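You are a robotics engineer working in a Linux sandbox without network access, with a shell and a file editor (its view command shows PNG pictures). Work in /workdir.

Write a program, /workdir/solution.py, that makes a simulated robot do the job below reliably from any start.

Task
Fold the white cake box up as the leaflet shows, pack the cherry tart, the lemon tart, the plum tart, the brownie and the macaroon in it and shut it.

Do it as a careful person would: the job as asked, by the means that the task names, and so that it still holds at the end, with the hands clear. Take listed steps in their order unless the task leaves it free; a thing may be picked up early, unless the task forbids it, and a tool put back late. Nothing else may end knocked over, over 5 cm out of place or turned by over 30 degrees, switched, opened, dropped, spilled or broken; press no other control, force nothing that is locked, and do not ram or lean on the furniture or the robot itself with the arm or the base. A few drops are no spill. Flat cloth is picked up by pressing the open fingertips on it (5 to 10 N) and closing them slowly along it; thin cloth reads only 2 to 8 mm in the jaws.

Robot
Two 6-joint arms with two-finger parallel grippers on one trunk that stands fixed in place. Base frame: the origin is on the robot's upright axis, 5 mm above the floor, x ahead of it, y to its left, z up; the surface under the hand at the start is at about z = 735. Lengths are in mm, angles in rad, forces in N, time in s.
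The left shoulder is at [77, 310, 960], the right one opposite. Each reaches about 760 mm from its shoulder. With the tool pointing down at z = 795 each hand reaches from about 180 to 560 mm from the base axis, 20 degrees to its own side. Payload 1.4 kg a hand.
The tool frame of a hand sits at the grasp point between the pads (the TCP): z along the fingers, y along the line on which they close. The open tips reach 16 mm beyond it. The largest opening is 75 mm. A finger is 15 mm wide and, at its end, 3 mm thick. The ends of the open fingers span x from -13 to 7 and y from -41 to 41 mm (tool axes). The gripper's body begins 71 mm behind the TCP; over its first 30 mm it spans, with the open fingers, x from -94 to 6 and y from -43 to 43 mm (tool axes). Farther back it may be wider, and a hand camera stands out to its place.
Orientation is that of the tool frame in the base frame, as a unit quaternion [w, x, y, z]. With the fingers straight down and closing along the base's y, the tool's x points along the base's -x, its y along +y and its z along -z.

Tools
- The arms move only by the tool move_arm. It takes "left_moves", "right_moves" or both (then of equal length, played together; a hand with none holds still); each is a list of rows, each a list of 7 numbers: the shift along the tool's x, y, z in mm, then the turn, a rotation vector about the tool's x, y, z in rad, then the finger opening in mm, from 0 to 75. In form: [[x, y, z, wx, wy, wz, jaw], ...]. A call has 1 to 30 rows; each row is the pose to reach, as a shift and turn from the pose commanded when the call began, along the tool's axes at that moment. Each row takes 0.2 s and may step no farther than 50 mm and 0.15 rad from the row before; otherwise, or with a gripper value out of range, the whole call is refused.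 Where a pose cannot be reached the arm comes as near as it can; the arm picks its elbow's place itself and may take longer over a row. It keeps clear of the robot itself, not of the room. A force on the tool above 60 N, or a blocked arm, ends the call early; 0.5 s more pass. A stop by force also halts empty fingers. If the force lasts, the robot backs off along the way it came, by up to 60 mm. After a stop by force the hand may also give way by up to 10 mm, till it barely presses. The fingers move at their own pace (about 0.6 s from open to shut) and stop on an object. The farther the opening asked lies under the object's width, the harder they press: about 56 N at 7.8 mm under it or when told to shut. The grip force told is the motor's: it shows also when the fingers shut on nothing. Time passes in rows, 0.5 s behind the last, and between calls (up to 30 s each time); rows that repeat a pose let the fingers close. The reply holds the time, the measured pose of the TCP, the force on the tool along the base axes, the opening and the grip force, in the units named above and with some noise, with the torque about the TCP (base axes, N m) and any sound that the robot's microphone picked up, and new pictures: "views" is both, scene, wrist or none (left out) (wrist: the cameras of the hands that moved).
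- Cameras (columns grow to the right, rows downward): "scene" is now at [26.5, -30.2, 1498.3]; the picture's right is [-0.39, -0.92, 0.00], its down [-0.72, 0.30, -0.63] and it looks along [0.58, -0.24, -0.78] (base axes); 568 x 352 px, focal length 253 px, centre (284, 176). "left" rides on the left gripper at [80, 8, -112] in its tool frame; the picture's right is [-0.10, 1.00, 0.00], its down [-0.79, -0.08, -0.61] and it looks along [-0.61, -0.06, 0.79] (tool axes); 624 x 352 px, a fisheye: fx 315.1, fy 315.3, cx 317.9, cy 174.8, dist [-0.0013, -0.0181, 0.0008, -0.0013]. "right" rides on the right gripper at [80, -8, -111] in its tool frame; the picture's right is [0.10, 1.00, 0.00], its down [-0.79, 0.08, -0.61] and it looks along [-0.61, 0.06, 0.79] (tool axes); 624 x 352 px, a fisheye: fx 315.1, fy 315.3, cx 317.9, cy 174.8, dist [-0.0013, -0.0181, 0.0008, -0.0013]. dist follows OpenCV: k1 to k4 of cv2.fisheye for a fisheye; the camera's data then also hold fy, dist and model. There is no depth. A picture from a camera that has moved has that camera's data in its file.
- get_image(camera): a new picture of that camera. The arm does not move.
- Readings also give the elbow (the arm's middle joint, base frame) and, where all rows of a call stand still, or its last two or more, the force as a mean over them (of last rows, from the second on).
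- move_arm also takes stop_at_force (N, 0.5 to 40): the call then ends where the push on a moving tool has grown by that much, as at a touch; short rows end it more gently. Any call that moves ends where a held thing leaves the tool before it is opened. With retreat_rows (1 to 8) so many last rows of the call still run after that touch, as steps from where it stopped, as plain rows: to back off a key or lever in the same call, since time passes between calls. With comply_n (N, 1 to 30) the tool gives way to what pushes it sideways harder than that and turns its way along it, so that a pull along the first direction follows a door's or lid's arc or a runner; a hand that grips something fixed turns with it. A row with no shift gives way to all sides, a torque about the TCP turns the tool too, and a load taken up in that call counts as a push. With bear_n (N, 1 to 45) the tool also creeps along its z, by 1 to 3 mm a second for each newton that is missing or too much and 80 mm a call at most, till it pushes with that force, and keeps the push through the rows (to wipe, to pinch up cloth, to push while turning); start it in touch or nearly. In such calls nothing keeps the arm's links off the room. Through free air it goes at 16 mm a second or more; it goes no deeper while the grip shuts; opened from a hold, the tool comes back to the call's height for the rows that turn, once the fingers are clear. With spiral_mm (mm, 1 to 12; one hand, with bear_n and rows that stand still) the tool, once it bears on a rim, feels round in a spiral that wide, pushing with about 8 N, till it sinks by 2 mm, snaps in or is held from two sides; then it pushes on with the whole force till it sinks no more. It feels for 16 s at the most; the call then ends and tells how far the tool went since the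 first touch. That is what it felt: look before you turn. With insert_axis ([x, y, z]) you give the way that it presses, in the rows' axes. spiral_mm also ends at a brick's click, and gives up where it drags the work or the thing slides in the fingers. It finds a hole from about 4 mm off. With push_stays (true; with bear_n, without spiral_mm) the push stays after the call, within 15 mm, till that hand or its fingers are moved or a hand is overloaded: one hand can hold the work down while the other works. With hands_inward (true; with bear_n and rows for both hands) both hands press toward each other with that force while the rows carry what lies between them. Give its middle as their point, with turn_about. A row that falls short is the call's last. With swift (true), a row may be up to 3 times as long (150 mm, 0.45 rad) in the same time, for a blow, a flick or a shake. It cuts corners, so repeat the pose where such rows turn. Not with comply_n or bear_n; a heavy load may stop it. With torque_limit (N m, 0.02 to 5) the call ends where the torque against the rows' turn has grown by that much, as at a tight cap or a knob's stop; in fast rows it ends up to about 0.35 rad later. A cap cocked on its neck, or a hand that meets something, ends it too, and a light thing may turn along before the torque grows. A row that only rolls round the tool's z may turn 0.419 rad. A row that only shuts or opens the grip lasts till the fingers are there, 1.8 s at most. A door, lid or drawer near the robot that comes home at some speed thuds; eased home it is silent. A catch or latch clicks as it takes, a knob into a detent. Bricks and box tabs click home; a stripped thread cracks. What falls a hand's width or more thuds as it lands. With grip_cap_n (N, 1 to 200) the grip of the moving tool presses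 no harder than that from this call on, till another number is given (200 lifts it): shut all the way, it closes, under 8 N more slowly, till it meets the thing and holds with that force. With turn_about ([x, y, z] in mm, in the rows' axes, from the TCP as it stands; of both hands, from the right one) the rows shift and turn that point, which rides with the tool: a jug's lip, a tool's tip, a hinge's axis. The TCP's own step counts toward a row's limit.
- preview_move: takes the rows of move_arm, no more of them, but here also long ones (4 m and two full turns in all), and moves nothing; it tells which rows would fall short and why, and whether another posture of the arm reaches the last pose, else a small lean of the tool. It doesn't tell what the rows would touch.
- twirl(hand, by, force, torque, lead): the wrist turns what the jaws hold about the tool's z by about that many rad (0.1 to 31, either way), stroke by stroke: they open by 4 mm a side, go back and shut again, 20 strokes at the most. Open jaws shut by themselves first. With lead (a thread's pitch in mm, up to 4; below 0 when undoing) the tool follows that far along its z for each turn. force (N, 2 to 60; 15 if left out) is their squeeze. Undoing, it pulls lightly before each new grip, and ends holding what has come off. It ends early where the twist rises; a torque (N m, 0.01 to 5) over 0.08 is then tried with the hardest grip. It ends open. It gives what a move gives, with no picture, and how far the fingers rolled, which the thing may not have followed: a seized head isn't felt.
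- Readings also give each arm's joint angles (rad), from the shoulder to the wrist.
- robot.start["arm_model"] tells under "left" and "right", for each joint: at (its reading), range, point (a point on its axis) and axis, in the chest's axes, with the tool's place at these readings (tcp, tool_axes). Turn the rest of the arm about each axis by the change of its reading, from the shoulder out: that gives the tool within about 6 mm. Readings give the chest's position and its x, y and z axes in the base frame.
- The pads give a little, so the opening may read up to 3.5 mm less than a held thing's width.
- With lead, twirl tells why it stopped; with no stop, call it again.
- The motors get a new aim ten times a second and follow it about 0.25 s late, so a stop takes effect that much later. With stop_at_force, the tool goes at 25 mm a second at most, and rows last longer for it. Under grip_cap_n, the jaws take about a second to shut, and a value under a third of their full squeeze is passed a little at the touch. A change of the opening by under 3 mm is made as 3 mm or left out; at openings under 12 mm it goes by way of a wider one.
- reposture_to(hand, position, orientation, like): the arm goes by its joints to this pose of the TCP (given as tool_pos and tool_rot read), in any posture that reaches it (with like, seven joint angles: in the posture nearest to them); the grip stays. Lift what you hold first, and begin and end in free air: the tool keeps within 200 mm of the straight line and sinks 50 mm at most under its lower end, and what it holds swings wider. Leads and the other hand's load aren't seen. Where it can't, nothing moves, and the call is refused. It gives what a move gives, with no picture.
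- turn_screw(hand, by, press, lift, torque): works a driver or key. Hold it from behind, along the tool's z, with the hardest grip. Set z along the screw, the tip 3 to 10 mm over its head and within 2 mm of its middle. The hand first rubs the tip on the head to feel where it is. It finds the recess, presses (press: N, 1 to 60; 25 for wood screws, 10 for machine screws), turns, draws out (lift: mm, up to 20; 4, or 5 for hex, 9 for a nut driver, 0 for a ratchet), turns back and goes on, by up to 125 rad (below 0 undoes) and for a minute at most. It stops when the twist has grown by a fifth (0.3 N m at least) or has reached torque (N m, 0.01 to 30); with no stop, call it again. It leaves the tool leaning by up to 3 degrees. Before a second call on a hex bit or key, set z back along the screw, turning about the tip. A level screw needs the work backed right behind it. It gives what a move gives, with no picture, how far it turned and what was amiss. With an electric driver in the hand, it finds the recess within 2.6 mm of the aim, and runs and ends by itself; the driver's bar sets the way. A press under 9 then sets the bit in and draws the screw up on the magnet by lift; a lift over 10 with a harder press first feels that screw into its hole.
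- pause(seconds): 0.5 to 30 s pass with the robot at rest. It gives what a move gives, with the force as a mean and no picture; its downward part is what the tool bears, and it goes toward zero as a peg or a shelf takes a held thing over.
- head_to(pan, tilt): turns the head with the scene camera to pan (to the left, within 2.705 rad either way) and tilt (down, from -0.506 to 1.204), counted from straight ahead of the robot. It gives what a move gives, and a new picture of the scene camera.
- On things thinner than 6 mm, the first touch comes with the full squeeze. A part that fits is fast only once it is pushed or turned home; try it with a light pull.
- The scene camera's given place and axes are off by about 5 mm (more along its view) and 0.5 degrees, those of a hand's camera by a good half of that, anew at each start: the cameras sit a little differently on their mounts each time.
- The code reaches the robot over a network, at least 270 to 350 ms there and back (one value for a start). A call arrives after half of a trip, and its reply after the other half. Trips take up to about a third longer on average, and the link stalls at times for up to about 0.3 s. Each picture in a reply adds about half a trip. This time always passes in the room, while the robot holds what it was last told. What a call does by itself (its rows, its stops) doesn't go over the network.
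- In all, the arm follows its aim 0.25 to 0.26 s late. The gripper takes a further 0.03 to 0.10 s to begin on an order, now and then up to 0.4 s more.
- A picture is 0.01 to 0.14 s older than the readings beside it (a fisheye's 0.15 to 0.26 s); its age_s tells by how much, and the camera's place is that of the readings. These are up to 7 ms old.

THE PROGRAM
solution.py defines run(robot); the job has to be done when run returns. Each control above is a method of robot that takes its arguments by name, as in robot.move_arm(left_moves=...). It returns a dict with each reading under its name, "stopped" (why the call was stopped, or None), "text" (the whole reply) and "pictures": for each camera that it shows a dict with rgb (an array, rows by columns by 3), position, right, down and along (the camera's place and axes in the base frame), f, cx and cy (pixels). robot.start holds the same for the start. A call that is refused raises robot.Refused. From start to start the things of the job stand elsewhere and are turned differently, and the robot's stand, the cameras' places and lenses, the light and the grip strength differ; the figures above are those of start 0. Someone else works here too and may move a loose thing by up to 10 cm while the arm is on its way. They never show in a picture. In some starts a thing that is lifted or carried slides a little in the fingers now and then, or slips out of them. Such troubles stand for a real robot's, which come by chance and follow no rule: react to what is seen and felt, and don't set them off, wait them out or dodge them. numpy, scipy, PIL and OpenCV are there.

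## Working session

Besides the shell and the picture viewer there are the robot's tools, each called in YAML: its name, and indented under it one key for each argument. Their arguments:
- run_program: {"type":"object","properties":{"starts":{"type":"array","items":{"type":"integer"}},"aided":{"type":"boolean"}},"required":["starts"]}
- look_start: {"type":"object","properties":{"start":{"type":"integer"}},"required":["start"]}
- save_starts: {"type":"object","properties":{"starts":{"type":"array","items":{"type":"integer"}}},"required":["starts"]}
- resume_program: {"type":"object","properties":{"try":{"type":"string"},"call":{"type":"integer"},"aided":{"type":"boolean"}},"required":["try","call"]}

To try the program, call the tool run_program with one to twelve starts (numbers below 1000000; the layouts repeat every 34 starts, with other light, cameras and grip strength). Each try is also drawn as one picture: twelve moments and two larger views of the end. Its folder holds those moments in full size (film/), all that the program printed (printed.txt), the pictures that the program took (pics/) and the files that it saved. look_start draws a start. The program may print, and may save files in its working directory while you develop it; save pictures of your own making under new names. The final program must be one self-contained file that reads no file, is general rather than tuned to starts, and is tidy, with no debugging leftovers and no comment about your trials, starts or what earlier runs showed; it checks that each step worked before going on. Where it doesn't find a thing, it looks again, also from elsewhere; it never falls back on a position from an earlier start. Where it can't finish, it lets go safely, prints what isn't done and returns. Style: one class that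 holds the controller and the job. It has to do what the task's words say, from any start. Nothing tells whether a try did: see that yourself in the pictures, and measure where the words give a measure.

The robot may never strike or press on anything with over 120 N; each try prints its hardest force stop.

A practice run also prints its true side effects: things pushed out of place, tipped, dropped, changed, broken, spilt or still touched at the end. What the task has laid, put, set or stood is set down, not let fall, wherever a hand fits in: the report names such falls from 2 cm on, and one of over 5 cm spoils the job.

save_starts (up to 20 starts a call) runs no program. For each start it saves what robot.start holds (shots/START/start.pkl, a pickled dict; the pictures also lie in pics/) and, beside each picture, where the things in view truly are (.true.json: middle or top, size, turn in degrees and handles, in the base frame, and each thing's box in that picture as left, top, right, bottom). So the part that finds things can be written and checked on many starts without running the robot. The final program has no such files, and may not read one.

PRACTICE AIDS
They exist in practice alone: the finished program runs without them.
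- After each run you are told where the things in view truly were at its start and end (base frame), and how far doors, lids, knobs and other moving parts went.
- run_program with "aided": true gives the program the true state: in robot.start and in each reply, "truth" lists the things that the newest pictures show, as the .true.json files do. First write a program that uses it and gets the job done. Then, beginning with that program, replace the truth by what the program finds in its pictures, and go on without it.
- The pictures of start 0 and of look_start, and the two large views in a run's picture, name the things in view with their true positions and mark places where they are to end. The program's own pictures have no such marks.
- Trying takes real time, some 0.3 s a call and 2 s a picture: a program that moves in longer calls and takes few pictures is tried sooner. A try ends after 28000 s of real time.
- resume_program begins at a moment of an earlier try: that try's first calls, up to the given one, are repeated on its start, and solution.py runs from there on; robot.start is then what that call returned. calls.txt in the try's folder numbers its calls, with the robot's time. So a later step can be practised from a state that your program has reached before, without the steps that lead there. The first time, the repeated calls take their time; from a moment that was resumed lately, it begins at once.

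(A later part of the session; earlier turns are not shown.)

```bash
cd /workdir/dev; ./nt.sh 159_121 85 175 | cut -c1-170; sed -n 260,478p p4_fold.py
```

```text
 85 see 0.88 sideL=84 bearL=90 
 89 FOLD THE RIGHT FRONT EAR IN ((right 0 60 90 38) l-1/0/30) room 22 cpu 0
 95 see 0.80 sideR=81 fearR=81 
 99 FOLD THE LEFT FRONT EAR IN ((left 45 -162 -90 38) r+1/0/10) room 16 cpu 0
105 see 0.69 sideL=84 fearL=84 
109 CREASE THE TOP OF THE FRONT WALL r+1/0/0 room 46 cpu 0
117 level -2.3 P24 8,8,6,5,4,-4
119 bend top plan 52 lift 47 0.1
120 see 0.91 top=1 
127 level -2.3 P24 7,7,6,7,7,-3
129 bend top plan 53 lift 49 0.1
130 see 0.91 top=-0 
136 level -3.0 P33 10,9,9,8,-1
138 bend top plan 51 lift 55 10.0
139 see 0.92 top=12 
140 bend top plan 62 jaw 50 w 53 g 5.5
141 see 0.89 top=23 
142 bend top plan 76 jaw 45 w 44 g 0.1
143 see 0.88 top=33 
144 bend top plan 95 jaw 37 w 36 g 0.0
145 see 0.84 top=44 
147 bend top plan 135 jaw 25 w 25 g 0.1
148 see 0.83 top=73 
148 FOLD THE FRONT WALL UP r+1/0/0 room 48 cpu 0
149 bend front plan 42 jaw 43 w 49 g 3.6
150 see 0.85 front=12 moved [0.6 -5.3 -0.1] 
151 bend front plan 64 jaw 45 w 51 g 7.1
152 see 0.80 front=24 
154 bend front plan 84 jaw 51 w 52 g 0.0
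155 see 0.73 front=44 ERR sideR 83/77
155 SLIDE [404.5 -278.3 184.1] -> [490. -250. 169.]
155 grip (sideR r+1/0/0 0) 15 of 15
159 ROLL THE INNER WALL OVER AND LOCK ITS TABS (r+1/50/12 l+1/-45/24) room 14 cpu 22
160 see 0.82 moved [1. -3.4 -0.6] 
162 bend front plan 84 jaw 56 w 56 g 0.1
163 see 0.85 top=78 
164 [[-44, 37], [1, -4]] -42 F [0. 8. 23.] w 58.8 g 0.0 [86, 9, 92, 89, 89, 78, 82] [496.0, -241.0, 745.0] 0 tab -47.0/43.7
165 [[-44, 37], [1, -4]] -42 F [-1. 9. 23.] w 58.5 g 0.0 [49, 12, 99, 79, 83, 78, 82] [494.0, -245.0, 745.0] 0 tab -77.5/53.0
166 [[-33, 2], [7, -12]] -19 F [4. 4. 32.] w 40.0 g 35.1 [53, 7, 106, 85, 83, 80, 82] [495.0, -249.0, 746.0] 0 tab -74.1/50.5
167 [[-51, 39], [-5, -4]] -43 F [-2. 8. 22.] w 60.1 g 0.1 [46, 10, 105, 79, 83, 82, 82] [495.0, -250.0, 746.0] 0 tab -79.2/50.1
168 [[-39, 3], [0, -13]] -20 F [3. 3. 32.] w 40.0 g 33.9 [50, 9, 111, 87, 90, 86, 86] [498.0, -255.0, 746.0] 0 tab -75.5/46.0
169 [[-52, 39], [-8, -4]] -43 F [-2. 8. 22.] w 59.3 g 0.1 [47, 10, 110, 83, 83, 86, 86] [496.0, -255.0, 745.0] 0 tab -78.1/47.2
170 [[-42, 3], [-3, -13]] -21 F [-0. 6. 33.] w 39.5 g 37.1 [50, 9, 115, 88, 88, 90, 90] [497.0, -256.0, 746.0] 0 tab -74.7/43.1
171 [[-54, 39], [-9, -4]] -44 F [-0. 6. 21.] w 59.5 g 0.0 [48, 10, 113, 86, 86, 89, 89] [495.0, -255.0, 745.0] 0 tab -76.6/44.3
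172 FAIL the inner wall jams on the ears ['double_wall:1460', 'roll_down:1391']
    def fold_ear(self, name, choice):
        hold, stance = choice
        hand, enough = stance.hand, 85 if name.startswith('bear') else 66
        for each in HANDS:
            self.calibrate(each)
        self.park(hand)
        self.hold_down(hold)
        for _ in range(3):
            if self.angle(name) < enough:
                self.hover(hand, lambda: self.ear_ways(name, stance)[0])
                above, sweep, away = self.ear_ways(name, stance)
                self.move(**{hand: [above] + sweep}, speed=60, hold=5, grip=10)
                reply = self.move(**{hand: away}, speed=80, hold=2, grip=200, views='both')
                self.loosen(**{name: (enough + 8, 8)})
                self.see(reply, PANELS[name][0], name)
        if self.angle(name) < enough:
            raise Trouble('an ear springs back too far')
        self.park(hand)
        self.lift_off(hold.hand)

    # ------------------------------------------------------------------ the front wall

    def roll_ways(self, stance):
        """With the outer fingertip braced at the front wall's foot, the inner one levels the inner wall and rolls it over."""
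        frame = self.crease('front')

        def at(lean, jaw, foot=(4, 0), force=(0, 0)):
            return self.fingertip(frame, stance, foot, -lean, jaw, force, jaw / 2 + 2.5)

        level = [at(62, 60, (32, 8)), at(62, 60, (8, 1)), at(62, 60, force=(-5, -8)),
                 *(at(*point, force=(-12, -12)) for point in finer([(62, 60), (51, 57), (42, 60)], 3)), at(42, 60, force=(-8, -20))]
        path = finer([(42, 60), (35, 54), (30, 47), (26, 39), (22, 31), (17, 23)], 3)
        return at(56, 60, (62, 40)), level, [at(*point, force=(-5, -30)) for point in path]

    def upright(self, stance):
        """The room and the stance for the same hand when it stands upright over the front wall."""
        return self.roomiest([stance._replace(pitch=stance.pitch + more) for more in (0, 8, 16, 24)], lambda option: min(
            self.ease(stance.hand, self.fingertip(self.crease('front'), option, (-4, z), 0, 40)) for z in (4, 70)))

    def roll_stances(self):
        """Stances of the hand that holds the front wall up and of the one that rolls the inner wall over.

        Where the holder's fingers widen towards a side wall, it has to lean well away from that.
        """
        frame, points = self.crease('front'), self.obstacles(box=False)

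        def room(pair):
            holder, roller = pair
            at = partial(self.astride, frame, holder, 34)
            held = at(TILT + 4, 52, press=PRESS)
            least = self.room(holder.hand, [held, at(0, 75, press=PRESS), at(0, 75, 90)], points)
            if least < 0:
                return least
            above, level, roll = self.roll_ways(roller)
            return min(least, self.room(roller.hand, [above, *level[:2], *roll[::5]], points, held), self.upright(roller)[0])

        return self.roomiest([(holder, roller) for roller in self.stances(['left'], (45, -45), (0, 12, 24))
                              for holder in self.stances(['right'], [-50 * np.sign(roller.along)], (12, 22, 8))
                              if holder.pitch > 8 or holder.flip * holder.along < 0], room)

    def level_inner_wall(self, holder, roller):
        """Brings the rolling hand on to the wall that the other holds up. The box gives way a little, as both hands feel."""
        above = self.roll_ways(roller)[0]
        self.see(self.travel(roller.hand, above.pose, above.jaw, hold=2, views='both'), 'top')
        above, level, _ = self.roll_ways(roller)
        pivot = apply(self.tool(holder.hand), TIP)
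        self.move(**{roller.hand: [above] + level}, speed=60, hold=1)
        shift = apply(self.tool(holder.hand), TIP) - pivot
        tips = apply(self.tool(roller.hand), TIP + np.outer([-.5, .5], [0, level[-1].jaw, 0])) - shift
        turn = min(0., apply(inverse(self.crease('front')), tips)[:, 1].max()) / (roller.along - holder.along)
        self.x[PLACE] = *(pivot + shift + rotation(turn * UP) @ (self.x[:3] - pivot))[:2], self.x[5] + turn

    def roll_down(self, holder, roller):
        """One hand holds the front wall up while the other rolls the inner wall down over the ears, and stays there."""
        hand = roller.hand
        self.park(hand)
        _, held = self.bend('front', holder, FOLDS['front'][0])
        self.loosen(front=(81, 3), fearR=(93, 6), fearL=(93, 6))
        self.level_inner_wall(holder, roller); rep(self,'left','front',*WATCH)
        _, level, roll = self.roll_ways(roller)
        held = partial(self.astride, self.crease('front'), *held.args[1:])
        back = partial(self.astride, self.crease('front'), holder, 48, TILT)
        self.move(**{holder.hand: [held(TILT, 66, press=PRESS), held(TILT, 66, press=3), held(TILT, 70, 2), back(75, 2),
                                   back(75, press=PRESS), back(60, press=PRESS)]}, speed=50, hold=2, grip=10); rep(self,'left','front',*WATCH)
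        for _ in range(3):
            self.move(**{hand: roll}, speed=45, hold=3, grip=40); rep(self,'left','front',*WATCH)
            if self.reading[hand + '_gripper_width'] < roll[-1].jaw + 6:
                break
            undo = [way._replace(push=way.push / 5) for way in roll[-1:] * 3 + roll[::-2]]
            self.move(**{hand: undo + level[-2:]}, speed=45, hold=3); rep(self,'left','front',*WATCH)
        else:
            self.move(**{hand: level[::-1]}, speed=60)
            raise Trouble('the inner wall jams on the ears')
        self.hold_middle(holder, roller)

    def hold_middle(self, holder, roller):
        """The holding hand lets the front wall go and holds the floor down in its middle, out of the other hand's way."""
        back, middle = (partial(self.astride, self.crease('front'), holder, inset, TILT, 75) for inset in (48, 95))
        ways = [*[back(press=PRESS)] * 3, back(press=6), back(4), back(20), middle(20), middle(-1)._replace(speed=40), middle(press=14)]
        rolled = self.goal[roller.hand]
        self.move(**{roller.hand: [rolled._replace(push=rolled.push / 3)], holder.hand: ways}, speed=80); rep(self,'left','front',*WATCH)
        self.loosen(**LOCKED)

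    def squeeze_home(self, stance):
        """The jaws squeeze and rock the double wall till its tabs are over their slots, then ease off and let them sink in.

        The fingertips stay well above the floor, or the inner one would get caught in a slot.
        """
        def at(height, tilt, jaw, press=0., out=-3.4):
            return self.fingertip(frame, stance, (out, height), tilt, jaw, (0, -press))

        hand, frame = stance.hand, self.crease('front')
        for height in range(16, 46, 5):
            self.move(**{hand: [at(height, -2, 32, out=-12)]}, speed=70, hold=1); rep(self,'left','front',*WATCH)
            if apply(inverse(frame) @ self.tool(hand), TIP)[2] > 13:
                break
        for _ in range(4):
            self.move(**{hand: [at(15, -2, 0)]}, speed=70, hold=6, grip=200); rep(self,'left','front',*WATCH)
            for _ in range(3):
                if self.reading[hand + '_gripper_width'] > 9.5:
                    rocking = ((-7, 5), (-7, 5), (0, 15), (10, 20), (10, 20), (10, 20), (0, 5))
                    ways = [at(15, tilt, 0, press) for tilt, press in rocking]
                    self.move(**{hand: [way for way in ways if self.solve(hand, way.pose, leeway=.1) is not None]}, speed=45, hold=1); rep(self,'left','front',*WATCH)
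            for jaw, press in ((0, 3), (13, 0)):
                if self.clicks < 2:
                    self.move(**{hand: [at(14, 1, 0, press), at(14, 1, jaw, press)]}, hold=4, grip=1); rep(self,'left','front',*WATCH)
            if self.clicks > 1:
                break
        ways = [*[at(14, 0, 13)] * 2, *[at(14, 0, 75)] * 5, at(70, 0, 75)]
        self.see(self.move(**{hand: ways}, speed=80, hold=2, grip=9, views='both'), 'front', 'inner'); rep(self,'left','front',*WATCH)

    def press_home(self):
        """Both open fingertips press on the top of the double wall, over its tabs, if a hand has room for that."""
        def room(option):
            return self.room(option.hand, [self.holding(option, 42, 15), self.holding(option, 75)], points)

        points = self.obstacles(box=False)
        least, hold = self.roomiest([Hold(hand, 0, -80, heading, pitch)
                                     for pitch, hand, heading in product((0, 12, 24), HANDS, (90, -90))], room)
        if least > 0:
            self.park(OTHER[hold.hand])
            self.hover(hold.hand, lambda: self.holding(hold, 75))
            ways = [self.holding(hold, 75)]
            for v in (-79, -83, -75):
                at = partial(self.holding, hold._replace(v=v))
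                ways += [at(52), at(42)._replace(speed=30), *[at(42, 17)] * 4, at(42), at(55)]
            self.move(**{hold.hand: ways + ways[:1]}, speed=80); rep(self,hold.hand,'front',*WATCH)

    def double_wall(self, pair):
        """Rolls the inner wall down, if it is not, and locks its tabs in the floor."""
        def over(height):
            return self.fingertip(self.crease('front'), stance, (-12, height), 0, 50)

        holder, roller = pair
        stance = self.upright(roller)[1]
        if self.clicks < 2:
            if self.angle('front') + self.angle('top') + self.angle('inner') > 245:
                self.park(holder.hand)
                self.hover(roller.hand, lambda: over(70))
                self.move(**{roller.hand: [over(70), over(16)]}, speed=80)
            else:
                self.roll_down(holder, roller)
            self.squeeze_home(stance)
            self.park(roller.hand)
            self.lift_off(holder.hand)
        if self.clicks or self.angle('front') > 80:
            self.press_home()
        if self.clicks < 2:
            raise Trouble('the tabs did not click home')
        self.loosen(**LOCKED)
        self.rims = self.rim_points(locked=True)

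    # ------------------------------------------------------------------ the back wall

    def raise_ways(self, wing, stance):
        """A hand takes the lid by a wing, swings it up about the back crease, lets it back to where it rests and leaves."""
        hinge, frame = self.crease('back'), self.crease(wing)

        def at(angle, lift=0., jaw=0., height=11.):
            swung = hinge @ pose(about([1, 0, 0], max(0., angle - self.angle('back')))) @ inverse(hinge) @ frame
            return self.fingertip(swung, stance, (0, height), 0, jaw, (0, lift))

        swing = finer([(0, 0), (12, 7), (28, 7), (56, 4), (85, 4), (85, 4), (60, 2), (35, 0)], 3)
        return [at(0, 0, 40, 62), at(0, 0, 40), *[at(0)] * 8], [at(*point) for point in swing], [*[at(35, 0, 36)] * 4, at(35, 0, 36, 70)]

    def raise_stances(self):
        """A hold on the floor for the left hand, and a wing with a stance at it for the right one."""
        points, chosen = self.obstacles(box=False), {}

        def room(option):
            take, swing, leave = self.raise_ways(*option)
            least = self.room('right', [take[0], *swing[::6], leave[-1]], points)
            if least > 0:
                aside = -30 * np.sign(PANELS[option[0]][1][0])
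                holds = [Hold('left', aside, v, heading, pitch) for v in (40, 25) for pitch in (30, 38) for heading in (-90, -75, -60, -120)]
                own, chosen[option] = self.roomiest(holds, lambda hold: self.room(
                    'left', [self.holding(hold, 0, PRESS)], points, swing[12]) if self.ease('left', self.holding(hold, 65)) > 0 else -1)
                least = min(least, own)
            return least

        options = [(wing, Stance('right', -side, along * side, -backward))
                   for backward, along in product((33, 24), (9, 30)) for wing, side in (('wingR', 1), ('wingL', -1))]
        least, option = self.roomiest(options, room)
        return least, (chosen.get(option), option)

    def raise_back(self, choice):
        hold, option = choice
        self.park('right')
        self.hold_down(hold)
        self.hover('right', lambda: self.raise_ways(*option)[0][0])
        take, swing, leave = self.raise_ways(*option)
        self.move(right=take + swing, speed=60, grip=30)
        reply = self.move(right=leave, speed=80, hold=2, grip=200, views='both')
        self.loosen(back=(35, 8))
        self.see(reply, 'back')
        if self.angle('back') + self.angle('lid') < 27:
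            raise Trouble('the back wall did not come up')
        self.park('right')
        self.lift_off('left')
```

```bash
cd /workdir/dev; cat > pl.py <<'E'
import sys,glob,re
for pat in sys.argv[1:]:
  for d in sorted(glob.glob(f'/workdir/runs/{pat}_start*')):
    L=open(d+'/notes.txt').read().split('\n'); out={}
    for i,l in enumerate(L):
        m=re.search(r'bend (\w+) plan \S+ lift (\S+) (\S+)',l)
        if m:
            s=next((re.search(m[1]+r'=(-?\d+)',k) for k in L[i+1:i+4] if re.search(m[1]+r'=(-?\d+)',k)),None)
            out.setdefault(m[1],[]).append(str(int(s[1])) if s else '?')
    print(d.split('/')[-1].replace('start',''),' '.join(k[0]+k[-1]+':'+','.join(v) for k,v in out.items()))
E
python3 pl.py 148 159 134 135; python3 - <<'E'
import pickle
L=pickle.load(open('/workdir/runs/159_start121/log.pkl','rb'))
for n,r,e in L:
    if e and 118<=e['n']<=150 and r.get('truth'):
        print(e['n'],{t['name'][15:]:t['now'] for t in r['truth'] if t['name'][15:] in('wall top','inner wall')})
E
```

```text
148_100 sR:11 sL:11 tp:11 wR:17 wL:9 fp:14
148_101 sR:7,11 sL:10 tp:12 wR:15 wL:15 fp:14
148_102 sR:9 sL:10 tp:12 wR:10 wL:17 fp:13
148_103 sR:9 sL:10 tp:14 wR:7,23 wL:9 fp:13
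148_104 sL:10 sR:10 tp:13 wR:11 wL:12 fp:13
148_105 sL:1,1,3,11
148_106 sR:6,12 sL:10 tp:13 wR:18 wL:15 fp:14
148_107 sR:9 sL:9 tp:13 wR:14 wL:9 fp:11
148_108 sR:0,1,7,9,11
148_109 sR:9 sL:9 tp:10 wR:12 wL:14 fp:14
148_110 sR:7,11 sL:10 tp:12 wR:8 wL:14 fp:16
148_111 sL:8,13 sR:5,11 tp:11 wR:15 wL:14 fp:16
159_112 sR:10 sL:10 tp:13 wR:16 wL:14 fp:14
159_113 sR:10 sL:10 tp:10 wR:10 wL:10 fp:14
159_114 sR:9 sL:10 tp:12 wR:11 wL:11 fp:12
159_115 sL:8 sR:9 tp:13 wR:12 wL:14 fp:14
159_116 sR:9 sL:9 tp:14 wR:14 wL:13 fp:14
159_117 sR:9 sL:10 tp:12 wR:16 wL:12 fp:13
159_118 sR:24,5,11 sL:8 tp:0,13 wR:11 wL:21 fp:14
159_119 sL:8 sR:9 tp:12 wR:8 wL:7,16 fp:14
159_120 sL:10 sR:9 tp:12 wR:15 wL:17 fp:15
159_121 sR:8 sL:6,12 tp:1,0,12
159_122 sR:0,0,6,11 sL:0,0,5,12 tp:2,1,12 wR:2,2,2,2,11 wL:0,-1,0,0,16 fp:3,13
159_123 sR:7,12 sL:10 tp:11 wR:12 wL:8 fp:14
134_17 sL:11 sR:10 tp:15 wR:15 wL:30 fp:3,15
134_18 sL:10 sR:9 tp:13
134_20 sR:1,2,9 sL:5,13 tp:3,3,10 wR:2,5,11 wL:-1,1,19 fp:5,20
134_21 sR:8 sL:10 tp:13 wR:12 wL:14 fp:15
134_22 sR:8,13 sL:9 tp:13 wR:11 wL:15 fp:13
134_24 sR:8,13 sL:11 tp:13 wR:11 wL:16 fp:13
134_25 sR:8,12 sL:10 tp:12 wR:12 wL:9 fp:13
134_26 sR:9 sL:10 tp:14 wR:11 wL:16 fp:15
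134_28 sR:10 sL:9 tp:15 wR:12 wL:14 fp:14
134_34 sR:9 sL:10 tp:13 wR:10 wL:13 fp:16
134_67 sR:8,13 sL:10 tp:12 wR:12 wL:14 fp:16
134_75 sR:8 sL:10 tp:12 wR:12 wL:14 fp:16
135_11 sR:10 sL:10 tp:12 wR:9 wL:15 fp:16
135_18 sL:9 sR:9 tp:13 wR:16 wL:13 fp:15
135_21 sR:7,11 sL:10 tp:12 wR:10 wL:14 fp:15
135_26 sR:9 sL:10 tp:11
135_28 sR:10 sL:9 tp:13 wR:12 wL:10 fp:14
135_34 sR:9 sL:9 tp:14 wR:12 wL:12 fp:16
135_43 sL:3,8 sR:6,14 tp:-1,10 wR:0,6,15 wL:2,7,16 fp:0,9
135_48 sR:11 sL:9 tp:12 wR:14 wL:15 fp:18
135_50 sR:0,0,1,1,1,1,1,1,1,2,1,1,1,1,1
135_57 sR:10 sL:11 tp:14 wR:16 wL:14 fp:16
135_67 sR:8,13 sL:10 tp:13 wR:12 wL:13 fp:17
135_75 sR:9 sL:8 tp:13 wR:12 wL:11 fp:14
118 {'inner wall': 12.3, 'wall top': 13.0}
119 {'wall top': 0.6, 'inner wall': -0.5}
120 {'wall top': 0.6, 'inner wall': -0.5}
121 {'inner wall': -0.5, 'wall top': 0.6}
122 {'inner wall': -0.5, 'wall top': 0.6}
123 {'inner wall': -0.5, 'wall top': 0.6}
124 {'inner wall': -0.5, 'wall top': 0.6}
125 {'inner wall': -0.5, 'wall top': 0.6}
126 {'inner wall': -0.5, 'wall top': 0.6}
127 {'inner wall': -0.5, 'wall top': 0.6}
128 {'wall top': 1.0, 'inner wall': -0.3}
129 {'wall top': 1.0, 'inner wall': -0.3}
130 {'inner wall': -0.3, 'wall top': 1.0}
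131 {'inner wall': -0.3, 'wall top': 1.0}
132 {'inner wall': -0.3, 'wall top': 1.0}
133 {'inner wall': -0.3, 'wall top': 1.0}
134 {'inner wall': -0.3, 'wall top': 1.0}
135 {'inner wall': -0.3, 'wall top': 1.0}
136 {'inner wall': -0.3, 'wall top': 1.0}
137 {'inner wall': 12.1, 'wall top': 13.8}
138 {'inner wall': 35.8, 'wall top': 16.3}
139 {'inner wall': 12.7, 'wall top': 3.2}
140 {'inner wall': 54.3, 'wall top': 15.7}
141 {'inner wall': 23.8, 'wall top': 4.1}
142 {'inner wall': 78.1, 'wall top': 18.0}
143 {'inner wall': 33.0, 'wall top': 4.4}
144 {'inner wall': 93.6, 'wall top': 17.6}
145 {'inner wall': 44.1, 'wall top': 3.9}
146 {'inner wall': 131.3, 'wall top': 16.5}
147 {'inner wall': 131.4, 'wall top': 16.3}
148 {'inner wall': 72.9, 'wall top': 6.8}
149 {'inner wall': 82.5, 'wall top': 10.6}
150 {'inner wall': 73.1, 'wall top': 6.7}
```

```bash
cd /workdir/dev; ./nt.sh 159_117 205 265 | cut -c1-150; sed -n 95,261p p6_pack.py
```

```text
207 cherry tart in [429. -185.] err [-9. -6. -2. 0.] tilt 0
207 PACK THE LEMON TART (left (438 122 759 -30 25 0 10) (334 -204 750 -90 25 0 10)) room 25 cpu 0
211 lemon tart at [432. 125.] err [-12. -1. -2. 0.] tilt 0
212 lemon tart at [433. 124.] err [-11. -2. -3. 0.] tilt 0
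217 grip 4 0.0 42.8 2.8
220 lemon tart in [335. -203.] err [-9. -1. 6. 0.] tilt 0
220 PACK THE PLUM TART (left (374 74 759 -30 25 0 10) (413 -114 750 -60 25 0 10)) room 22 cpu 0
224 plum tart at [371. 75.] err [-9. -3. -5. 0.] tilt 0
225 plum tart at [372. 74.] err [-8. -4. -6. 0.] tilt 0
229 grip 3 0.0 43.3 1.9
232 plum tart in [411. -109.] err [-9. -3. -2. 0.] tilt 0
232 PACK THE BROWNIE (left (432 204 759 -29 25 0 11) (324 -133 750 -60 25 0 11)) room 29 cpu 0
235 brownie at [429. 209.] err [-7. -3. -10. 1.] tilt 0
236 brownie at [429. 207.] err [-7. -5. -9. -2.] tilt 0
239 grip 2 0.0 28.3 1.7
242 brownie in [327. -136.] err [-4. -7. -6. 0.] tilt 0
242 PACK THE MACAROON (right (359 157 759 60 25 0 6) (374 -160 750 15 25 0 6)) room 19 cpu 3
246 macaroon at [360. 163.] err [-3. 5. 3. 0.] tilt 0
247 macaroon at [358. 164.] err [-5. 6. 2. 0.] tilt 0
258 grip 10 41.3 40.3 3.3
261 macaroon in [365. -161.] err [-12. -2. 1. 0.] tilt 0
261 SHUT THE LID (l+1/0/8 r-1/0/28) room 15 cpu 0

    def find_near(self, hand, reply, kind, place):
        """Finds a pastry exactly in a hand's picture, close to where it should be."""
        places = np.array([[dx, dy, 0, 0] for dx, dy in product(range(-36, 37, 4), repeat=2)]) + place
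        merit, found = self.spot(self.views({hand: reply['pictures'][hand]})[0], kind, places)
        if merit < .19 or np.linalg.norm(found[:2] - place[:2]) > 25:
            raise Trouble(f'the {kind} is not where it was')
        self.note_pastry(kind, found)

    # ------------------------------------------------------------------ packing

    @staticmethod
    def gripping(grasp, height, jaw):
        R = about(UP, grasp.heading) @ about([0, 1, 0], -grasp.pitch) @ np.diag([-1., 1, -1])
        point = np.add(grasp[:3], [*polar(-grasp.short, grasp.heading), grasp.waist + grasp.pitch / 12 + height])
        return Way(pose(R, point) @ pose(p=5 * UP - TIP), float(jaw))

    def carrying(self, start, end, jaw):
        """Waypoints that take a held pastry up from one grasp and across to above another."""
        return [self.gripping(Grasp(*grasp)._replace(z=self.x[2] + CARRY), 0, jaw) for grasp in np.linspace(start, end, 7)]

    @staticmethod
    def grasps(hand, place, step, manner):
        """Grasps at a place (x, y, z, yaw), a step apart in heading; those that point away from the shoulder first."""
        out = place[:3] - SHOULDER[hand]
        natural = np.degrees(np.arctan2(out[1], out[0]))
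        turns = np.arange(-180, 180, step) + (place[3] - natural) % step
        return [Grasp(*place[:3], natural + turn, *manner) for turn in sorted(turns, key=abs) if abs(turn) < 110]

    def grasp_room(self, hand, grasp, jaw, points, table):
        """The room for a hand at a pastry. Little has to do, and at a pinch the hand may graze what lies about."""
        ways = [self.gripping(grasp, height, jaw) for height in (0, 25, 55)]
        least = min(apply(ways[0].pose, np.vstack(BODY))[:, 2].min() - table, *(self.ease(hand, way) for way in ways))
        for way in ways:
            if least > -5:
                least = min(least, self.clearance(hand, way, points, PARKED[OTHER[hand]]))
        return 1 + (3.5 if least > 0 else .2) * least

    def berth(self, hand, kind):
        """The next free place in the box: the corners, from the one farthest from the hand's shoulder, then the middle."""
        berths = apply(self.box(), np.insert(np.multiply(BERTHS, (.9 if kind == 'brownie' else 1., 1)), 2, CARD, 1))
        berths[:4] = berths[np.argsort(-np.linalg.norm(berths[:4] - SHOULDER[hand], axis=1))]
        return berths[cdist(berths[:, :2], self.contents()[:, :2]).min(1, initial=27).argmax()]

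    def pack_stances(self, kind, hands=HANDS, shift=np.zeros(3)):
        """The hand, its grasp of a pastry where that lies, and its grasp where it sets it down in the box.

        The shift tells how far from where the head saw them the things round the pastry lie for the hand.
        A hand that leans far sees the pastry badly, so that counts as too little room if moving the box could spare it.
        """
        if kind not in self.loose or self.stowed(kind, self.loose[kind]):
            return AMPLE, None
        place, width, chosen, upright = self.loose[kind], PASTRIES[kind].width, {}, []
        board = np.insert(GRID[self.board & (np.linalg.norm(GRID + shift[:2] - place[:2], axis=2) > 60)][::5], 2, self.x[2] + BOARD, 1)
        points = np.vstack([self.scenery['standing'], self.box_points(), self.contents(), board,
                            *(self.pastry_points(*item) for item in self.loose.items() if item[0] != kind)])
        points = points[points[:, 2] > self.x[2] + 6]

        def room(option):
            hand, (pitch, short) = option
            manner = pitch, short, PASTRIES[kind].waist
            least, start = self.roomiest(self.grasps(hand, place, 90 if kind == 'brownie' else 15, manner),
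                                         lambda grasp: self.grasp_room(hand, grasp, width + 24, points + shift, self.x[2] + shift[2]))
            if least < 0:
                return least

            def end_room(end):
                own = self.grasp_room(hand, end, width + 12, points, self.x[2])
                return own if own < 0 else min(own, 3.5 * self.room(hand, self.carrying(start, end, width), points))

            own, end = self.roomiest(self.grasps(hand, np.r_[self.berth(hand, kind), 0], 15, (min(pitch, 48), *manner[1:])), end_room)
            chosen[option] = (hand, start, end)
            upright.append(pitch < 50 and least > 3 * ENOUGH)
            return min(least, own, ENOUGH - 1 if pitch > 50 and any(upright) else own)

        hands = sorted(hands, key=lambda hand: np.linalg.norm(place[:3] - SHOULDER[hand]))
        least, option = self.roomiest([*product(hands, product((25, 35, 15, 44, 5), [0])),
                                       *product(hands, [(52, 0), (59, 0), (59, 6), (59, 11)])], room)
        return least, chosen.get(option)

    def set_jaws(self, hand, jaw, rows):
        """Moves the jaws with a light grip while the arm stands still."""
        way = self.goal[hand] = self.goal[hand]._replace(jaw=float(jaw))
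        if self.call('move_arm', grip_cap_n=2.5, **{hand + '_moves': [[0.] * 6 + [way.jaw]] * rows})['stopped']:
            self.note_halt(HANDS)
            self.move(**{hand: [way]})

    def holds(self, hand, force=.6):
        return self.reading[hand + '_gripper_width'] > 18 and self.reading[hand + '_grasp_force'] > force

    def close_on(self, hand, kind, way):
        """Brings the open jaws exactly to a waypoint round a pastry, and shuts them till they just hold it.

        Jaws that shut in one go overshoot, so they close on a brittle pastry step by step. As they make
        no small moves, each step goes by way of a wider opening.
        """
        aim = way.pose
        for _ in range(3):
            self.move(**{hand: [way._replace(pose=aim)]}, speed=80, hold=1)
            error = gap(self.tool(hand), way.pose)[:3]
            if np.linalg.norm(error) < 1.6:
                break
            aim = pose(p=np.clip(.8 * error, -4, 4)) @ aim
            if self.solve(hand, aim) is None:
                break
        if PASTRIES[kind].brittle:
            for jaw in PASTRIES[kind].width - np.arange(-.5, 9, .4):
                self.set_jaws(hand, jaw + 4.5, 2)
                self.set_jaws(hand, jaw, 4)
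                if self.holds(hand, 1.5):
                    break
        else:
            self.set_jaws(hand, 0, 9)
        if not self.holds(hand):
            raise Trouble(f'the jaws did not close on the {kind}')

    def take(self, kind):
        """Looks at a pastry with one hand, from ever closer, and grips it. Returns the hand and the grasps, as pack_stances does."""
        hands, seen = HANDS, self.loose[kind][:3].copy()
        for looks in range(6):
            room, choice = self.pack_stances(kind, hands, self.loose[kind][:3] - seen)
            if room < 0 or choice is None:
                raise Trouble(f'no hand gets at the {kind}')
            hand, start, _ = choice
            at = partial(self.gripping, start, jaw=PASTRIES[kind].width + 24)
            hands, above = [hand], at(max(30 if looks else 50, start.pitch))
            off = np.linalg.norm(gap(self.goal[hand].pose, above.pose) * [1, 1, 1, 40, 40, 40])
            if looks > 1 and off < 6 * looks:
                self.move(**{hand: [above]}, speed=80)
                self.close_on(hand, kind, at(0))
                return choice
            self.calibrate(hand)
            self.park(OTHER[hand])
            reply = self.move(**{hand: [above] if off < 45 else self.route(hand, above.pose, above.jaw)}, hold=2, views='wrist')
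            self.find_near(hand, reply, kind, np.r_[self.loose[kind][:2], seen[2], self.loose[kind][3]])
        raise Trouble(f'the {kind} keeps moving')

    def set_down(self, hand, kind, grasp):
        at, jaw = partial(self.gripping, grasp), self.goal[hand].jaw
        self.move(**{hand: [self.carrying(grasp, grasp, jaw)[0], at(10, jaw), at(-2, jaw)._replace(speed=25)]}, speed=80, hold=1)
        jaw = PASTRIES[kind].width + 12
        return self.move(**{hand: [at(0, jaw)] * 6 + [at(40, jaw), at(52, 70)]}, speed=80, hold=2, views='wrist')

    def pack(self, kind, _):
        """Takes a pastry from wherever it lies now and sets it down in the box."""
        self.park(*HANDS)
        reply = self.call('get_image', camera='scene')
        self.see(reply)
        self.find_pastries(self.views(reply['pictures'])[0])
        if kind in self.loose:
            hand, start, end = self.take(kind)
            berth, across = apply(inverse(self.box()), end[:3]), self.carrying(start, end, self.goal[hand].jaw)
            reply = self.move(**{hand: across}, speed=110, hold=2, views='both')
            if not self.holds(hand):
                raise Trouble(f'the {kind} slipped out of the jaws')
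            try:
                self.see(reply)
                if np.linalg.norm(apply(self.box(), berth) - end[:3]) > 25:
                    raise Trouble('the box has moved')
            except Trouble:
                self.move(**{hand: across[::-1]}, speed=110)
                self.set_down(hand, kind, start)
                raise
            end = Grasp(*apply(self.box(), berth), *end[3:])
            self.find_near(hand, self.set_down(hand, kind, end), kind, np.array(end[:4]))
        if kind not in self.packed:
            raise Trouble(f'the {kind} is not seen well inside the box')
```

```bash
cd /workdir/dev; cat > gq.py <<'E'
import sys,glob,re
rows={}
for pat in sys.argv[1:]:
  for d in sorted(glob.glob(f'/workdir/runs/{pat}_start*')):
    kind=None; out=[]
    for l in open(d+'/notes.txt'):
        m=re.search(r'PACK THE (\w+)',l)
        if m: kind=m[1][0].lower()
        m=re.search(r'grip (\d+) (\S+) (\S+) (\S+)$',l.strip())
        if m and kind: out.append(f'{kind}{m[3]}/{m[4]}')
    if out: print(d.split('/')[-1].replace('start',''),*out)
E
python3 gq.py 159 131; python3 - <<'E'
import pickle
L=pickle.load(open('/workdir/runs/159_start117/log.pkl','rb'))
for n,r,e in L:
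    if e and 236<=e['n']<=242:
        b=[t for t in r.get('truth',[]) if t['name']=='brownie']
        print(e['n'],e['tag'],r['t'],r['left_ft_force'],r['left_gripper_width'],r['left_grasp_force'],[l for l in r['text'].split('\n') if 'heard' in l],[{k:b[0][k] for k in('centre','size','yaw','tilt')}] if b else '')
E
```

```text
159_112 c39.7/2.6 l39.7/3.2 p39.5/2.0 b36.3/2.7 m40.6/2.3
159_113 c41.4/2.9 l41.0/2.7 p39.6/5.5 b35.6/6.2 m39.6/1.6
159_114 c39.0/4.6 l39.3/4.0 p38.2/6.3 b33.8/3.0 m38.5/1.9
159_115 c42.2/6.1 l42.2/5.9 p43.5/2.9 b37.0/2.1 m39.7/1.7
159_116 c43.4/1.8 l43.4/1.8 p43.4/1.4 b37.4/2.3 m40.3/1.8
159_117 c42.0/4.5 l42.8/2.8 p43.3/1.9 b28.3/1.7 m40.3/3.3
159_118 c39.3/5.3 l39.3/4.7 p39.9/3.8 b36.9/3.3 m39.0/1.6
159_119 c33.3/4.5 l33.3/4.4 p35.8/2.8 b32.8/3.5 m39.2/1.7
159_120 c43.4/1.9 l41.5/3.8 p41.9/3.5 b36.0/5.3 m40.0/2.5
159_122 c38.1/3.0 l38.9/2.6 p38.9/2.3 b36.6/2.3 m41.1/1.7
159_123 c43.5/2.5 l42.8/2.5 p43.5/2.3 b37.5/1.6 m39.5/2.0
236 attempt/pack/take 957.7 [-3.2, -0.2, 0.8] 64.0 0.0 [] [{'centre': [436.0, 212.0, 773.0], 'size': [40.0, 40.0, 24.0], 'yaw': 45.0, 'tilt': 0}]
237 attempt/pack/take 959.4 [-3.9, 1.8, 0.1] 64.0 0.0 [] [{'centre': [436.0, 212.0, 773.0], 'size': [40.0, 40.0, 24.0], 'yaw': 45.0, 'tilt': 0}]
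238 take/close_on/close_on 960.8 [-2.0, 1.4, 0.3] 64.0 0.1 [] [{'centre': [436.0, 212.0, 773.0], 'size': [40.0, 40.0, 24.0], 'yaw': 45.0, 'tilt': 0}]
239 close_on/close_on/set_jaws 965.6 [-0.9, -0.1, 0.5] 28.3 1.7 [] [{'centre': [438.0, 213.0, 773.0], 'size': [40.0, 40.0, 24.0], 'yaw': 44.0, 'tilt': 0}]
240 work/attempt/pack 971.0 [-3.0, 6.6, -0.9] 28.1 5.9 [] [{'centre': [333.0, -129.0, 826.0], 'size': [40.0, 40.0, 24.0], 'yaw': 31.0, 'tilt': 1}]
241 attempt/pack/set_down 974.0 [-2.3, 1.8, -0.1] 28.1 6.2 [] [{'centre': [331.0, -129.0, 765.0], 'size': [40.0, 40.0, 24.0], 'yaw': 30.0, 'tilt': 1}]
242 attempt/pack/set_down 977.3 [2.2, -2.5, -1.4] 70.1 0.1 [] [{'centre': [331.0, -129.0, 764.0], 'size': [40.0, 40.0, 24.0], 'yaw': 30.0, 'tilt': 0}]
```

```bash
cd /workdir/dev; cat e_grip.py e_dent.py | cut -c1-220; python3 gq.py 148; grep -l "dent\|cap" ../runs/14[0-9]*/notes.txt ../runs/15[0-3]*/notes.txt | head; for d in ../runs/149* ../runs/150*; do echo $d; cut -c1-200 $d/notes.txt | head -14; done
```

```text
def jaws(s,h,seq,cap=2.5):
    s.goal[h]=s.goal[h]._replace(jaw=float(seq[-1]))
    r=s.call('move_arm',grip_cap_n=cap,**{h+'_moves':[[0.]*6+[float(j)] for j in seq]})
    return f"{r[h+'_gripper_width']:.0f}:{r[h+'_grasp_force']:.0f}"+'*'*bool(r['stopped'])
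def exp(s):
    s.survey(); s.draw_board()
    s.berth=lambda hand: np.r_[400,60*(1 if hand=='left' else -1),s.x[2]+50]
    done=[]
    def set_jaws(h,jaw,rows):
        if kind in done: return
        done.append(kind); W=PASTRIES[kind].width; top=W+.5
        out=[]
        for i in range(8):
            for j in np.arange(top,W-14,-.8):
                jaws(s,h,[j+4.5]*2); a=jaws(s,h,[j]*4)
                if s.reading[h+'_grasp_force']>.7: break
            top=j+.8
            out.append(a+'>'+jaws(s,h,[0])+'>'+jaws(s,h,[0]*5)); jaws(s,h,[W+6]*4)
        s.say('@',kind[:4],'A',*out); out=[]
        for i in range(8):
            jaws(s,h,[W+7]*4); seq=list(np.repeat(np.arange(W+3.9-i*.4,W-16,-3.1),3))
            out.append(jaws(s,h,seq))
        s.say('@',kind[:4],'B',*out); out=[]
        for i in range(3):
            jaws(s,h,[W+7]*4)
            out.append('>'.join(jaws(s,h,[j]) for j in np.arange(W+1-i,W-12,-3.1)))
        s.say('@',kind[:4],'C',*out); out=[]
    s.set_jaws=set_jaws; s.holds=lambda *a: True
    for kind in ('cherry tart','macaroon'):
        try:
            h,start,end=s.take(kind)
            s.set_down(h,kind,start)
        except Trouble as t: s.failed('x',t)
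def exp(s):
    hand,start,end=s.take('brownie')
    at=partial(s.gripping,start)
    def say(t): s.say(t,s.reading[hand+'_gripper_width'],s.reading[hand+'_grasp_force'])
    say('take')
    for cap in (2.5,1,1.5,2.5,5,20,2.5):
        s.move(**{hand:[at(0,56)]},hold=5,grip=cap)
        s.move(**{hand:[at(0,0)]},hold=4,grip=cap); say(f'cap {cap}')
        for i in range(3):
            s.move(**{hand:[at(0,0)]},hold=1); say('')
    r=s.move(**{hand:[at(0,56)]*6+[at(50,70)]},hold=2,views='wrist')
    s.say(s.truth['brownie'])
148_100 c42.9/2.6 l43.3/1.7 p43.7/1.7 b35.5/2.2 m40.0/2.9
148_102 c40.6/1.9
148_103 c35.5/2.3 l37.8/1.3 p35.9/3.0 b29.6/1.9 m40.6/2.6
148_104 c36.1/2.5 l36.0/3.0 p37.1/2.9 b31.3/4.3 m40.6/2.0
148_106 c29.3/2.3 l31.4/5.3 p35.3/1.5 b33.1/6.3 m40.6/2.6
148_109 c43.2/2.1 l34.9/5.2 p40.4/2.2 b36.3/3.4 m39.8/1.8
148_110 c40.0/1.8 l34.5/1.4 p38.5/2.0 b37.6/2.5 m39.3/3.7
148_111 c40.5/2.4 l33.5/5.1 p39.7/2.6 b23.5/4.9 m40.0/1.6
../runs/150_start105/notes.txt
../runs/149_start110
328 SHUT THE LID (l+1/0/28 r-1/0/12) room 18 cpu 0
330   see 0.53   ERR box[-6.6  3.5 -1. ] 0.7 t0
331   see 0.73   ERR box[-7.   3.  -1.5] 0.8 t0
335   see 0.88 moved [ 0.3  7.9 -2.8]  ERR box[-7.7  3.9 -1.6] 1.0 t0
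336 [[-45, 103], [-11, 84]] -28 F [-1.  4.  2.] w 36.1 g 0.1 [91, 68, 76, 90, '-'] [424.0, -78.0, 751.0] 0 
337 [[-53, 89], [-20, 71]] -29 F [-3.  4.  1.] w 36.1 g 0.4 [91, 72, 80, 90, '-'] [425.0, -88.0, 751.0] 0 
337   see 0.75 moved [  1.3 -11.8  -0.5]  ERR box[-7.4  7.  -1.5] 0.5 t0 ERR back 85/91 ERR lid 79/72 ERR flap 86/80
338 [[-51, 87], [-17, 68]] -29 F [-1.  5.  0.] w 36.3 g 0.9 [90, 73, 98, 90, '-'] [425.0, -89.0, 751.0] 0 
338   see 0.67   ERR box[-6.   6.3 -1.4] 0.3 t0 ERR lid 79/73 ERR flap 69/98
339 [[-48, 65], [-14, 46]] -29 F [-2.  5.  2.] w 36.4 g 2.2 [86, 86, 90, 90, '-'] [425.0, -89.0, 751.0] 0 
340 [[-49, 63], [-14, 44]] -29 F [-2.  6.  2.] w 37.3 g 0.8 [86, 87, 89, 90, '-'] [424.0, -89.0, 751.0] 0 
341 [[-36, 43], [36, 34]] -7 F [ 2. -2. -0.] w 70.3 g 0.2 [87, 94, 85, 90, '-'] [418.0, -72.0, 751.0] 0 
342 [[-39, 38], [33, 28]] -8 F [-3.  2.  9.] w 70.2 g 0.1 [87, 95, 84, 90, '-'] [421.0, -75.0, 751.0] 0 
343 [[62, 131], [63, 130]] -45 F [ 2. -0.  1.] w 0.0 g 41.6 [87, 95, 84, 90, '-'] [423.0, -76.0, 751.0] 0 
../runs/150_start105
  9   see 0.97   ERR box[-7.9 -0.1 -1.6] 0.1 t0
 11 cap 3 72.9 5.0 [0.7, 0.3, 29.7]
 12 cap 5 72.8 5.4 [2.6, 1.1, 30.2]
 13 cap 7 72.8 4.6 [1.5, 1.0, 29.2]
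 14 cap 9 69.9 5.7 [0.0, 0.7, 30.5]
 15 cap 11 67.8 11.3 [0.5, -0.1, 30.7]
 16 cap 14 67.7 9.7 [1.7, 0.5, 29.7]
 17 cap 17 52.7 7.4 [2.4, 0.3, 31.5]
 18 cap 20 42.0 12.5 [2.0, -0.7, 28.2]
 21   see 0.99 moved [-1.8  3.8  0.2]  ERR box[-7.7 -1.3 -0.8] 0.3 t0
 27   level -3.0 P30 10,10,9,9,-2
 28 [[-21, -4], [43, -7]] -3 F [ 0.  3. 29.] w 62.6 g 16.4 [0] [362.0, -293.0, 733.0] 0 
 29 [[-24, -6], [41, -10]] -4 F [ 2.  4. 30.] w 62.6 g 20.8 [0] [361.0, -293.0, 733.0] 0 
 30 [[-25, -4], [39, -7]] -3 F [ 1.  6. 29.] w 62.6 g 20.9 [0] [359.0, -293.0, 733.0] 0 
```

```bash
cd /workdir/dev; grep -H "@" ../runs/1[0-4]*/notes.txt | sed 's#../runs/##; s#/notes.txt##' | cut -c1-230 | head -24; python3 gq.py 134 135 | cut -c1-110; grep -n "grip" ../runs/131_start*/notes.txt | head -3
```

```text
136_start20: 22 @ cher l 25 [408.0, 350.0, 768.0] 47-0.1:0.1 46+0.2:0.0 45+0.2:1.5 44-0.8:5.0* -> 43.2 4.7 [407.0, 351.0, 822.0] 0
136_start20: 37 @ lemo l 25 [430.0, 273.0, 768.0] 47+0.2:0.0 46+0.2:0.0 45+0.2:0.3 44-1.1:4.0* -> 42.9 4.5 [431.0, 273.0, 818.0] 0
136_start20: 54 @ plum l 25 [453.0, 196.0, 768.0] 47-0.1:0.0 46-0.1:0.3 45+0.2:0.5 44-2.1:7.4* -> 44.9 0.0 [452.0, 196.0, 768.0] 0
136_start20: 72 @ brow l 25 [346.0, 294.0, 770.0] 41+0.2:0.1 40+0.3:0.7 39+0.3:1.2 38-0.7:2.8* 37-1.0:4.6* -> 36.0 4.6 [348.0, 295.0, 831.0] 0
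136_start20: 88 @ maca l 25 [372.0, 208.0, 770.0] 43-0.1:0.0 42-0.1:0.0 41+0.2:0.9 40-0.4:9.0* -> 39.6 9.0 [375.0, 209.0, 828.0] 0
136_start22: 28 @ cher l 25 [435.0, 278.0, 761.0] 47-0.1:0.0 46+0.0:0.1 45+0.0:0.1 44+0.1:0.3* 43-1.8:0.5* 42-1.3:0.8* 41-6.2:17.3 -> 40.7 0.1 [435.0, 279.0, 761.0] 0
136_start22: 57 @ lemo l 25 [358.0, 302.0, 761.0] 47-0.5:0.0 46-0.2:0.4 45-0.2:0.3 44-0.1:0.3* 43-0.1:0.0* 42+0.0:0.2* 41-0.1:0.0* 40-0.3:0.1* 39-0.8:0.8* 38-1.7:1.7* -> 36.3 1.1 [356.0, 305.0, 805.0] 0
136_start22: 84 @ plum l 25 [282.0, 326.0, 761.0] 47+0.3:0.1 46+0.4:0.1 45+1.0:0.1 44-0.1:0.3* 43-0.1:0.9* 42+0.0:0.6* 41-1.7:1.2* 40-1.4:1.1* 39-1.2:1.4* 38-1.7:2.0* -> 37.8 0.0 [285.0, 326.0, 761.0] 0
136_start22:112 @ brow l 25 [423.0, 360.0, 762.0] 41+0.0:0.1 40+0.3:0.8 39+1.3:0.0 38+0.4:0.1 37-1.1:0.5* 36+0.1:0.8 35-1.8:1.2 34-1.3:1.3* 33-1.5:1.5 32-0.3:1.0 -> 32.3 2.5 [422.0, 365.0, 820.0] 1
136_start22:140 @ maca l 25 [337.0, 386.0, 763.0] 43+0.3:0.0 42+0.4:0.0 41+0.0:0.0 40+0.1:0.1 39+0.1:0.1 38-0.6:0.0 37-0.3:0.1 36-0.1:1.5 35+0.3:2.6 34+0.4:6.2 -> 34.4 6.9 [339.0, 389.0, 813.0] 0
136_start28: 34 @ cher l 25 [314.0, 300.0, 771.0] 47+0.1:0.1 46+0.2:0.5 45-2.2:1.0 44+0.0:0.7* 43+0.1:0.8* 42-1.7:0.6 41-0.7:1.1* 40-2.2:1.7* 39-1.8:0.9* 38-2.0:2.0* -> 37.5 0.0 [314.0, 303.0, 771.0] 0
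136_start28: 63 @ lemo l 25 [390.0, 276.0, 771.0] 47-0.5:0.0 46-0.4:0.3 45-0.4:0.8 44-0.3:0.4* 43-0.2:0.2* 42-0.1:0.6* 41-1.9:0.7* 40-1.6:0.6* 39+0.1:0.0* 38-2.4:5.9* -> 38.1 0.9 [389.0, 279.0, 813.0] 1
136_start28: 92 @ plum l 25 [466.0, 251.0, 771.0] 47+0.1:0.0 46+0.2:0.1 45+0.3:0.0 44+1.0:0.2 43-1.1:0.4* 42+0.2:1.1* 41-0.1:0.1* 40-1.6:1.1* 39-1.5:0.6* 38-2.0:0.7* -> 38.4 0.1 [461.0, 253.0, 771.0] 0
136_start28:115 @ brow l 25 [326.0, 218.0, 772.0] 41+0.5:0.0 40+0.3:0.1 39-1.8:2.0 38-1.1:2.5 37+0.2:2.2 36-0.7:3.9* -> 35.3 4.3 [324.0, 220.0, 825.0] 1
136_start28:132 @ maca l 25 [411.0, 191.0, 772.0] 43+0.4:0.0 42+0.5:0.1 41+0.5:0.3 40-1.2:3.8 -> 38.8 3.7 [410.0, 192.0, 817.0] 0
136_start67: 40 @ cher l 52 [700.0, 99.0, 761.0] 47+0.0:0.0 46+0.0:0.1 45+0.1:0.1 44+0.1:0.6* 43-1.8:2.2* 42-1.7:2.4* 41-1.1:1.8* 40-1.4:2.8* 39-1.4:4.4* -> 37.6 5.5 [700.0, 99.0, 813.0] 1
136_start67: 69 @ lemo l 35 [622.0, 82.0, 761.0] 47-0.4:0.1 46-0.2:0.1 45-0.1:0.8 44+0.1:0.4* 43+0.3:1.0 42+0.0:0.2* 41+0.2:0.0* 40-1.1:1.5* 39+0.1:1.3 38-0.4:0.1* -> 37.8 0.6 [617.0, 79.0, 803.0] 1
136_start67: 94 @ plum l 25 [544.0, 64.0, 761.0] 47-0.2:0.0 46-0.2:0.3 45-0.1:0.0 44+0.1:0.7* 43+0.3:0.9 42-1.9:2.7* 41-1.3:2.9* 40-0.7:3.4* -> 39.3 3.2 [536.0, 60.0, 805.0] 1
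136_start67:121 @ brow l 35 [649.0, 164.0, 763.0] 41+0.4:0.0 40+0.3:0.1 39+0.5:0.0 38+1.3:0.1 37+0.0:0.1* 36+0.1:0.5 35+0.3:1.1 34-1.7:2.5 33-0.9:3.5 -> 31.9 3.8 [644.0, 156.0, 822.0] 1
136_start67:138 @ maca l 25 [561.0, 144.0, 763.0] 43+0.0:0.1 42+0.0:0.0 41+0.2:0.6 40-1.4:4.7* -> 38.6 4.2 [558.0, 138.0, 818.0] 0
137_start11: 28 @ cher 1 24 41:4.1>41:2.9 44:0.9>44:1.2 43:0.7 43:1.1 43:1.1 44:0.9 [3.2, 2.6]
137_start11: 42 @ cher 1 5 44:8.7>42:1.0 44:0.7>44:0.4 40:2.2 40:3.0 44:0.5 39:3.1 [1.3, 1.4]
137_start11: 56 @ cher 2.5 24 43:9.1>40:2.8 42:12.4>40:2.2 42:1.9 40:2.8 40:2.6 40:2.7 [2.6, 2.8]
137_start11: 70 @ cher 2.5 5 42:2.2>41:1.9 42:11.4>39:3.5 39:4.7 38:4.2 39:3.5 41:2.0 [1.7, 1.5]
134_17 c43.0/1.8 l41.6/2.1 p43.4/1.6 b36.8/1.7 m39.9/2.4
134_20 c44.6/2.3 l43.6/3.3 p44.9/1.9 b38.3/1.8 m40.6/2.4
134_21 c43.0/1.9 l42.8/1.6 p42.8/1.7 b32.8/1.9 m39.6/2.1
134_22 c39.3/1.6 c40.7/1.9 l37.2/5.3 p39.9/1.6 b39.3/2.0 m40.3/2.6
134_24 c43.4/1.8 l41.4/2.5 l39.5/3.4 p43.1/2.3 b37.0/1.9 m38.9/2.4
134_25 c44.3/2.2 l43.5/2.3 p43.9/2.0 b39.1/1.7 m39.5/3.4
134_26 c41.9/2.1 l44.1/1.6 p40.0/3.7 b36.2/5.4 b34.9/1.7 m39.6/2.1
134_28 c39.4/1.8 c40.3/1.8 l40.9/1.6 l33.2/4.0 l40.0/5.8 l35.6/4.3 p43.1/1.6 b37.5/1.9 m39.7/2.2
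134_34 c38.9/2.5
134_67 c40.1/2.6 c35.3/11.9 c38.2/3.0
134_75 c39.8/1.6 c40.2/1.9 c37.0/1.8
135_11 c39.7/2.5 l39.7/3.0 p41.2/2.6 b38.0/3.1 m37.4/3.8
135_18 c37.8/3.1 l36.7/4.4 p39.4/1.6 b37.1/1.9 m39.8/2.9
135_21 c41.6/3.2 l37.2/6.4 p41.4/3.1 b35.6/2.0 m39.0/2.5
135_28 c35.6/2.2 l34.7/2.5 l35.6/1.9 p33.8/3.6 b37.2/1.8 m40.3/1.7
135_34 c38.6/2.0 l37.7/2.5 p37.5/3.3 b34.0/3.5 m39.2/3.2
135_43 c39.8/2.1 l39.4/1.9 p37.4/3.0 b32.8/3.8 m40.2/1.8
135_48 c39.1/3.5 l38.4/5.3
135_57 c41.0/2.1 l41.5/2.4 p41.0/1.9 b35.5/1.7 b34.5/3.6 b34.8/3.1 m39.5/1.6
135_67 c41.4/1.8 l39.9/3.5 p39.7/2.9 b33.2/5.4 m39.5/2.2
135_75 c35.5/2.2 l33.1/3.7 p33.3/4.1 b35.7/3.2
../runs/131_start10/notes.txt:48: 76   grip (sideR r+1/0/0 0) 17 of 17
../runs/131_start10/notes.txt:110:156   grip (sideR r+1/0/0 0) 13 of 13
../runs/131_start10/notes.txt:132:189   grip (sideR r+1/0/0 0) 15 of 15
```

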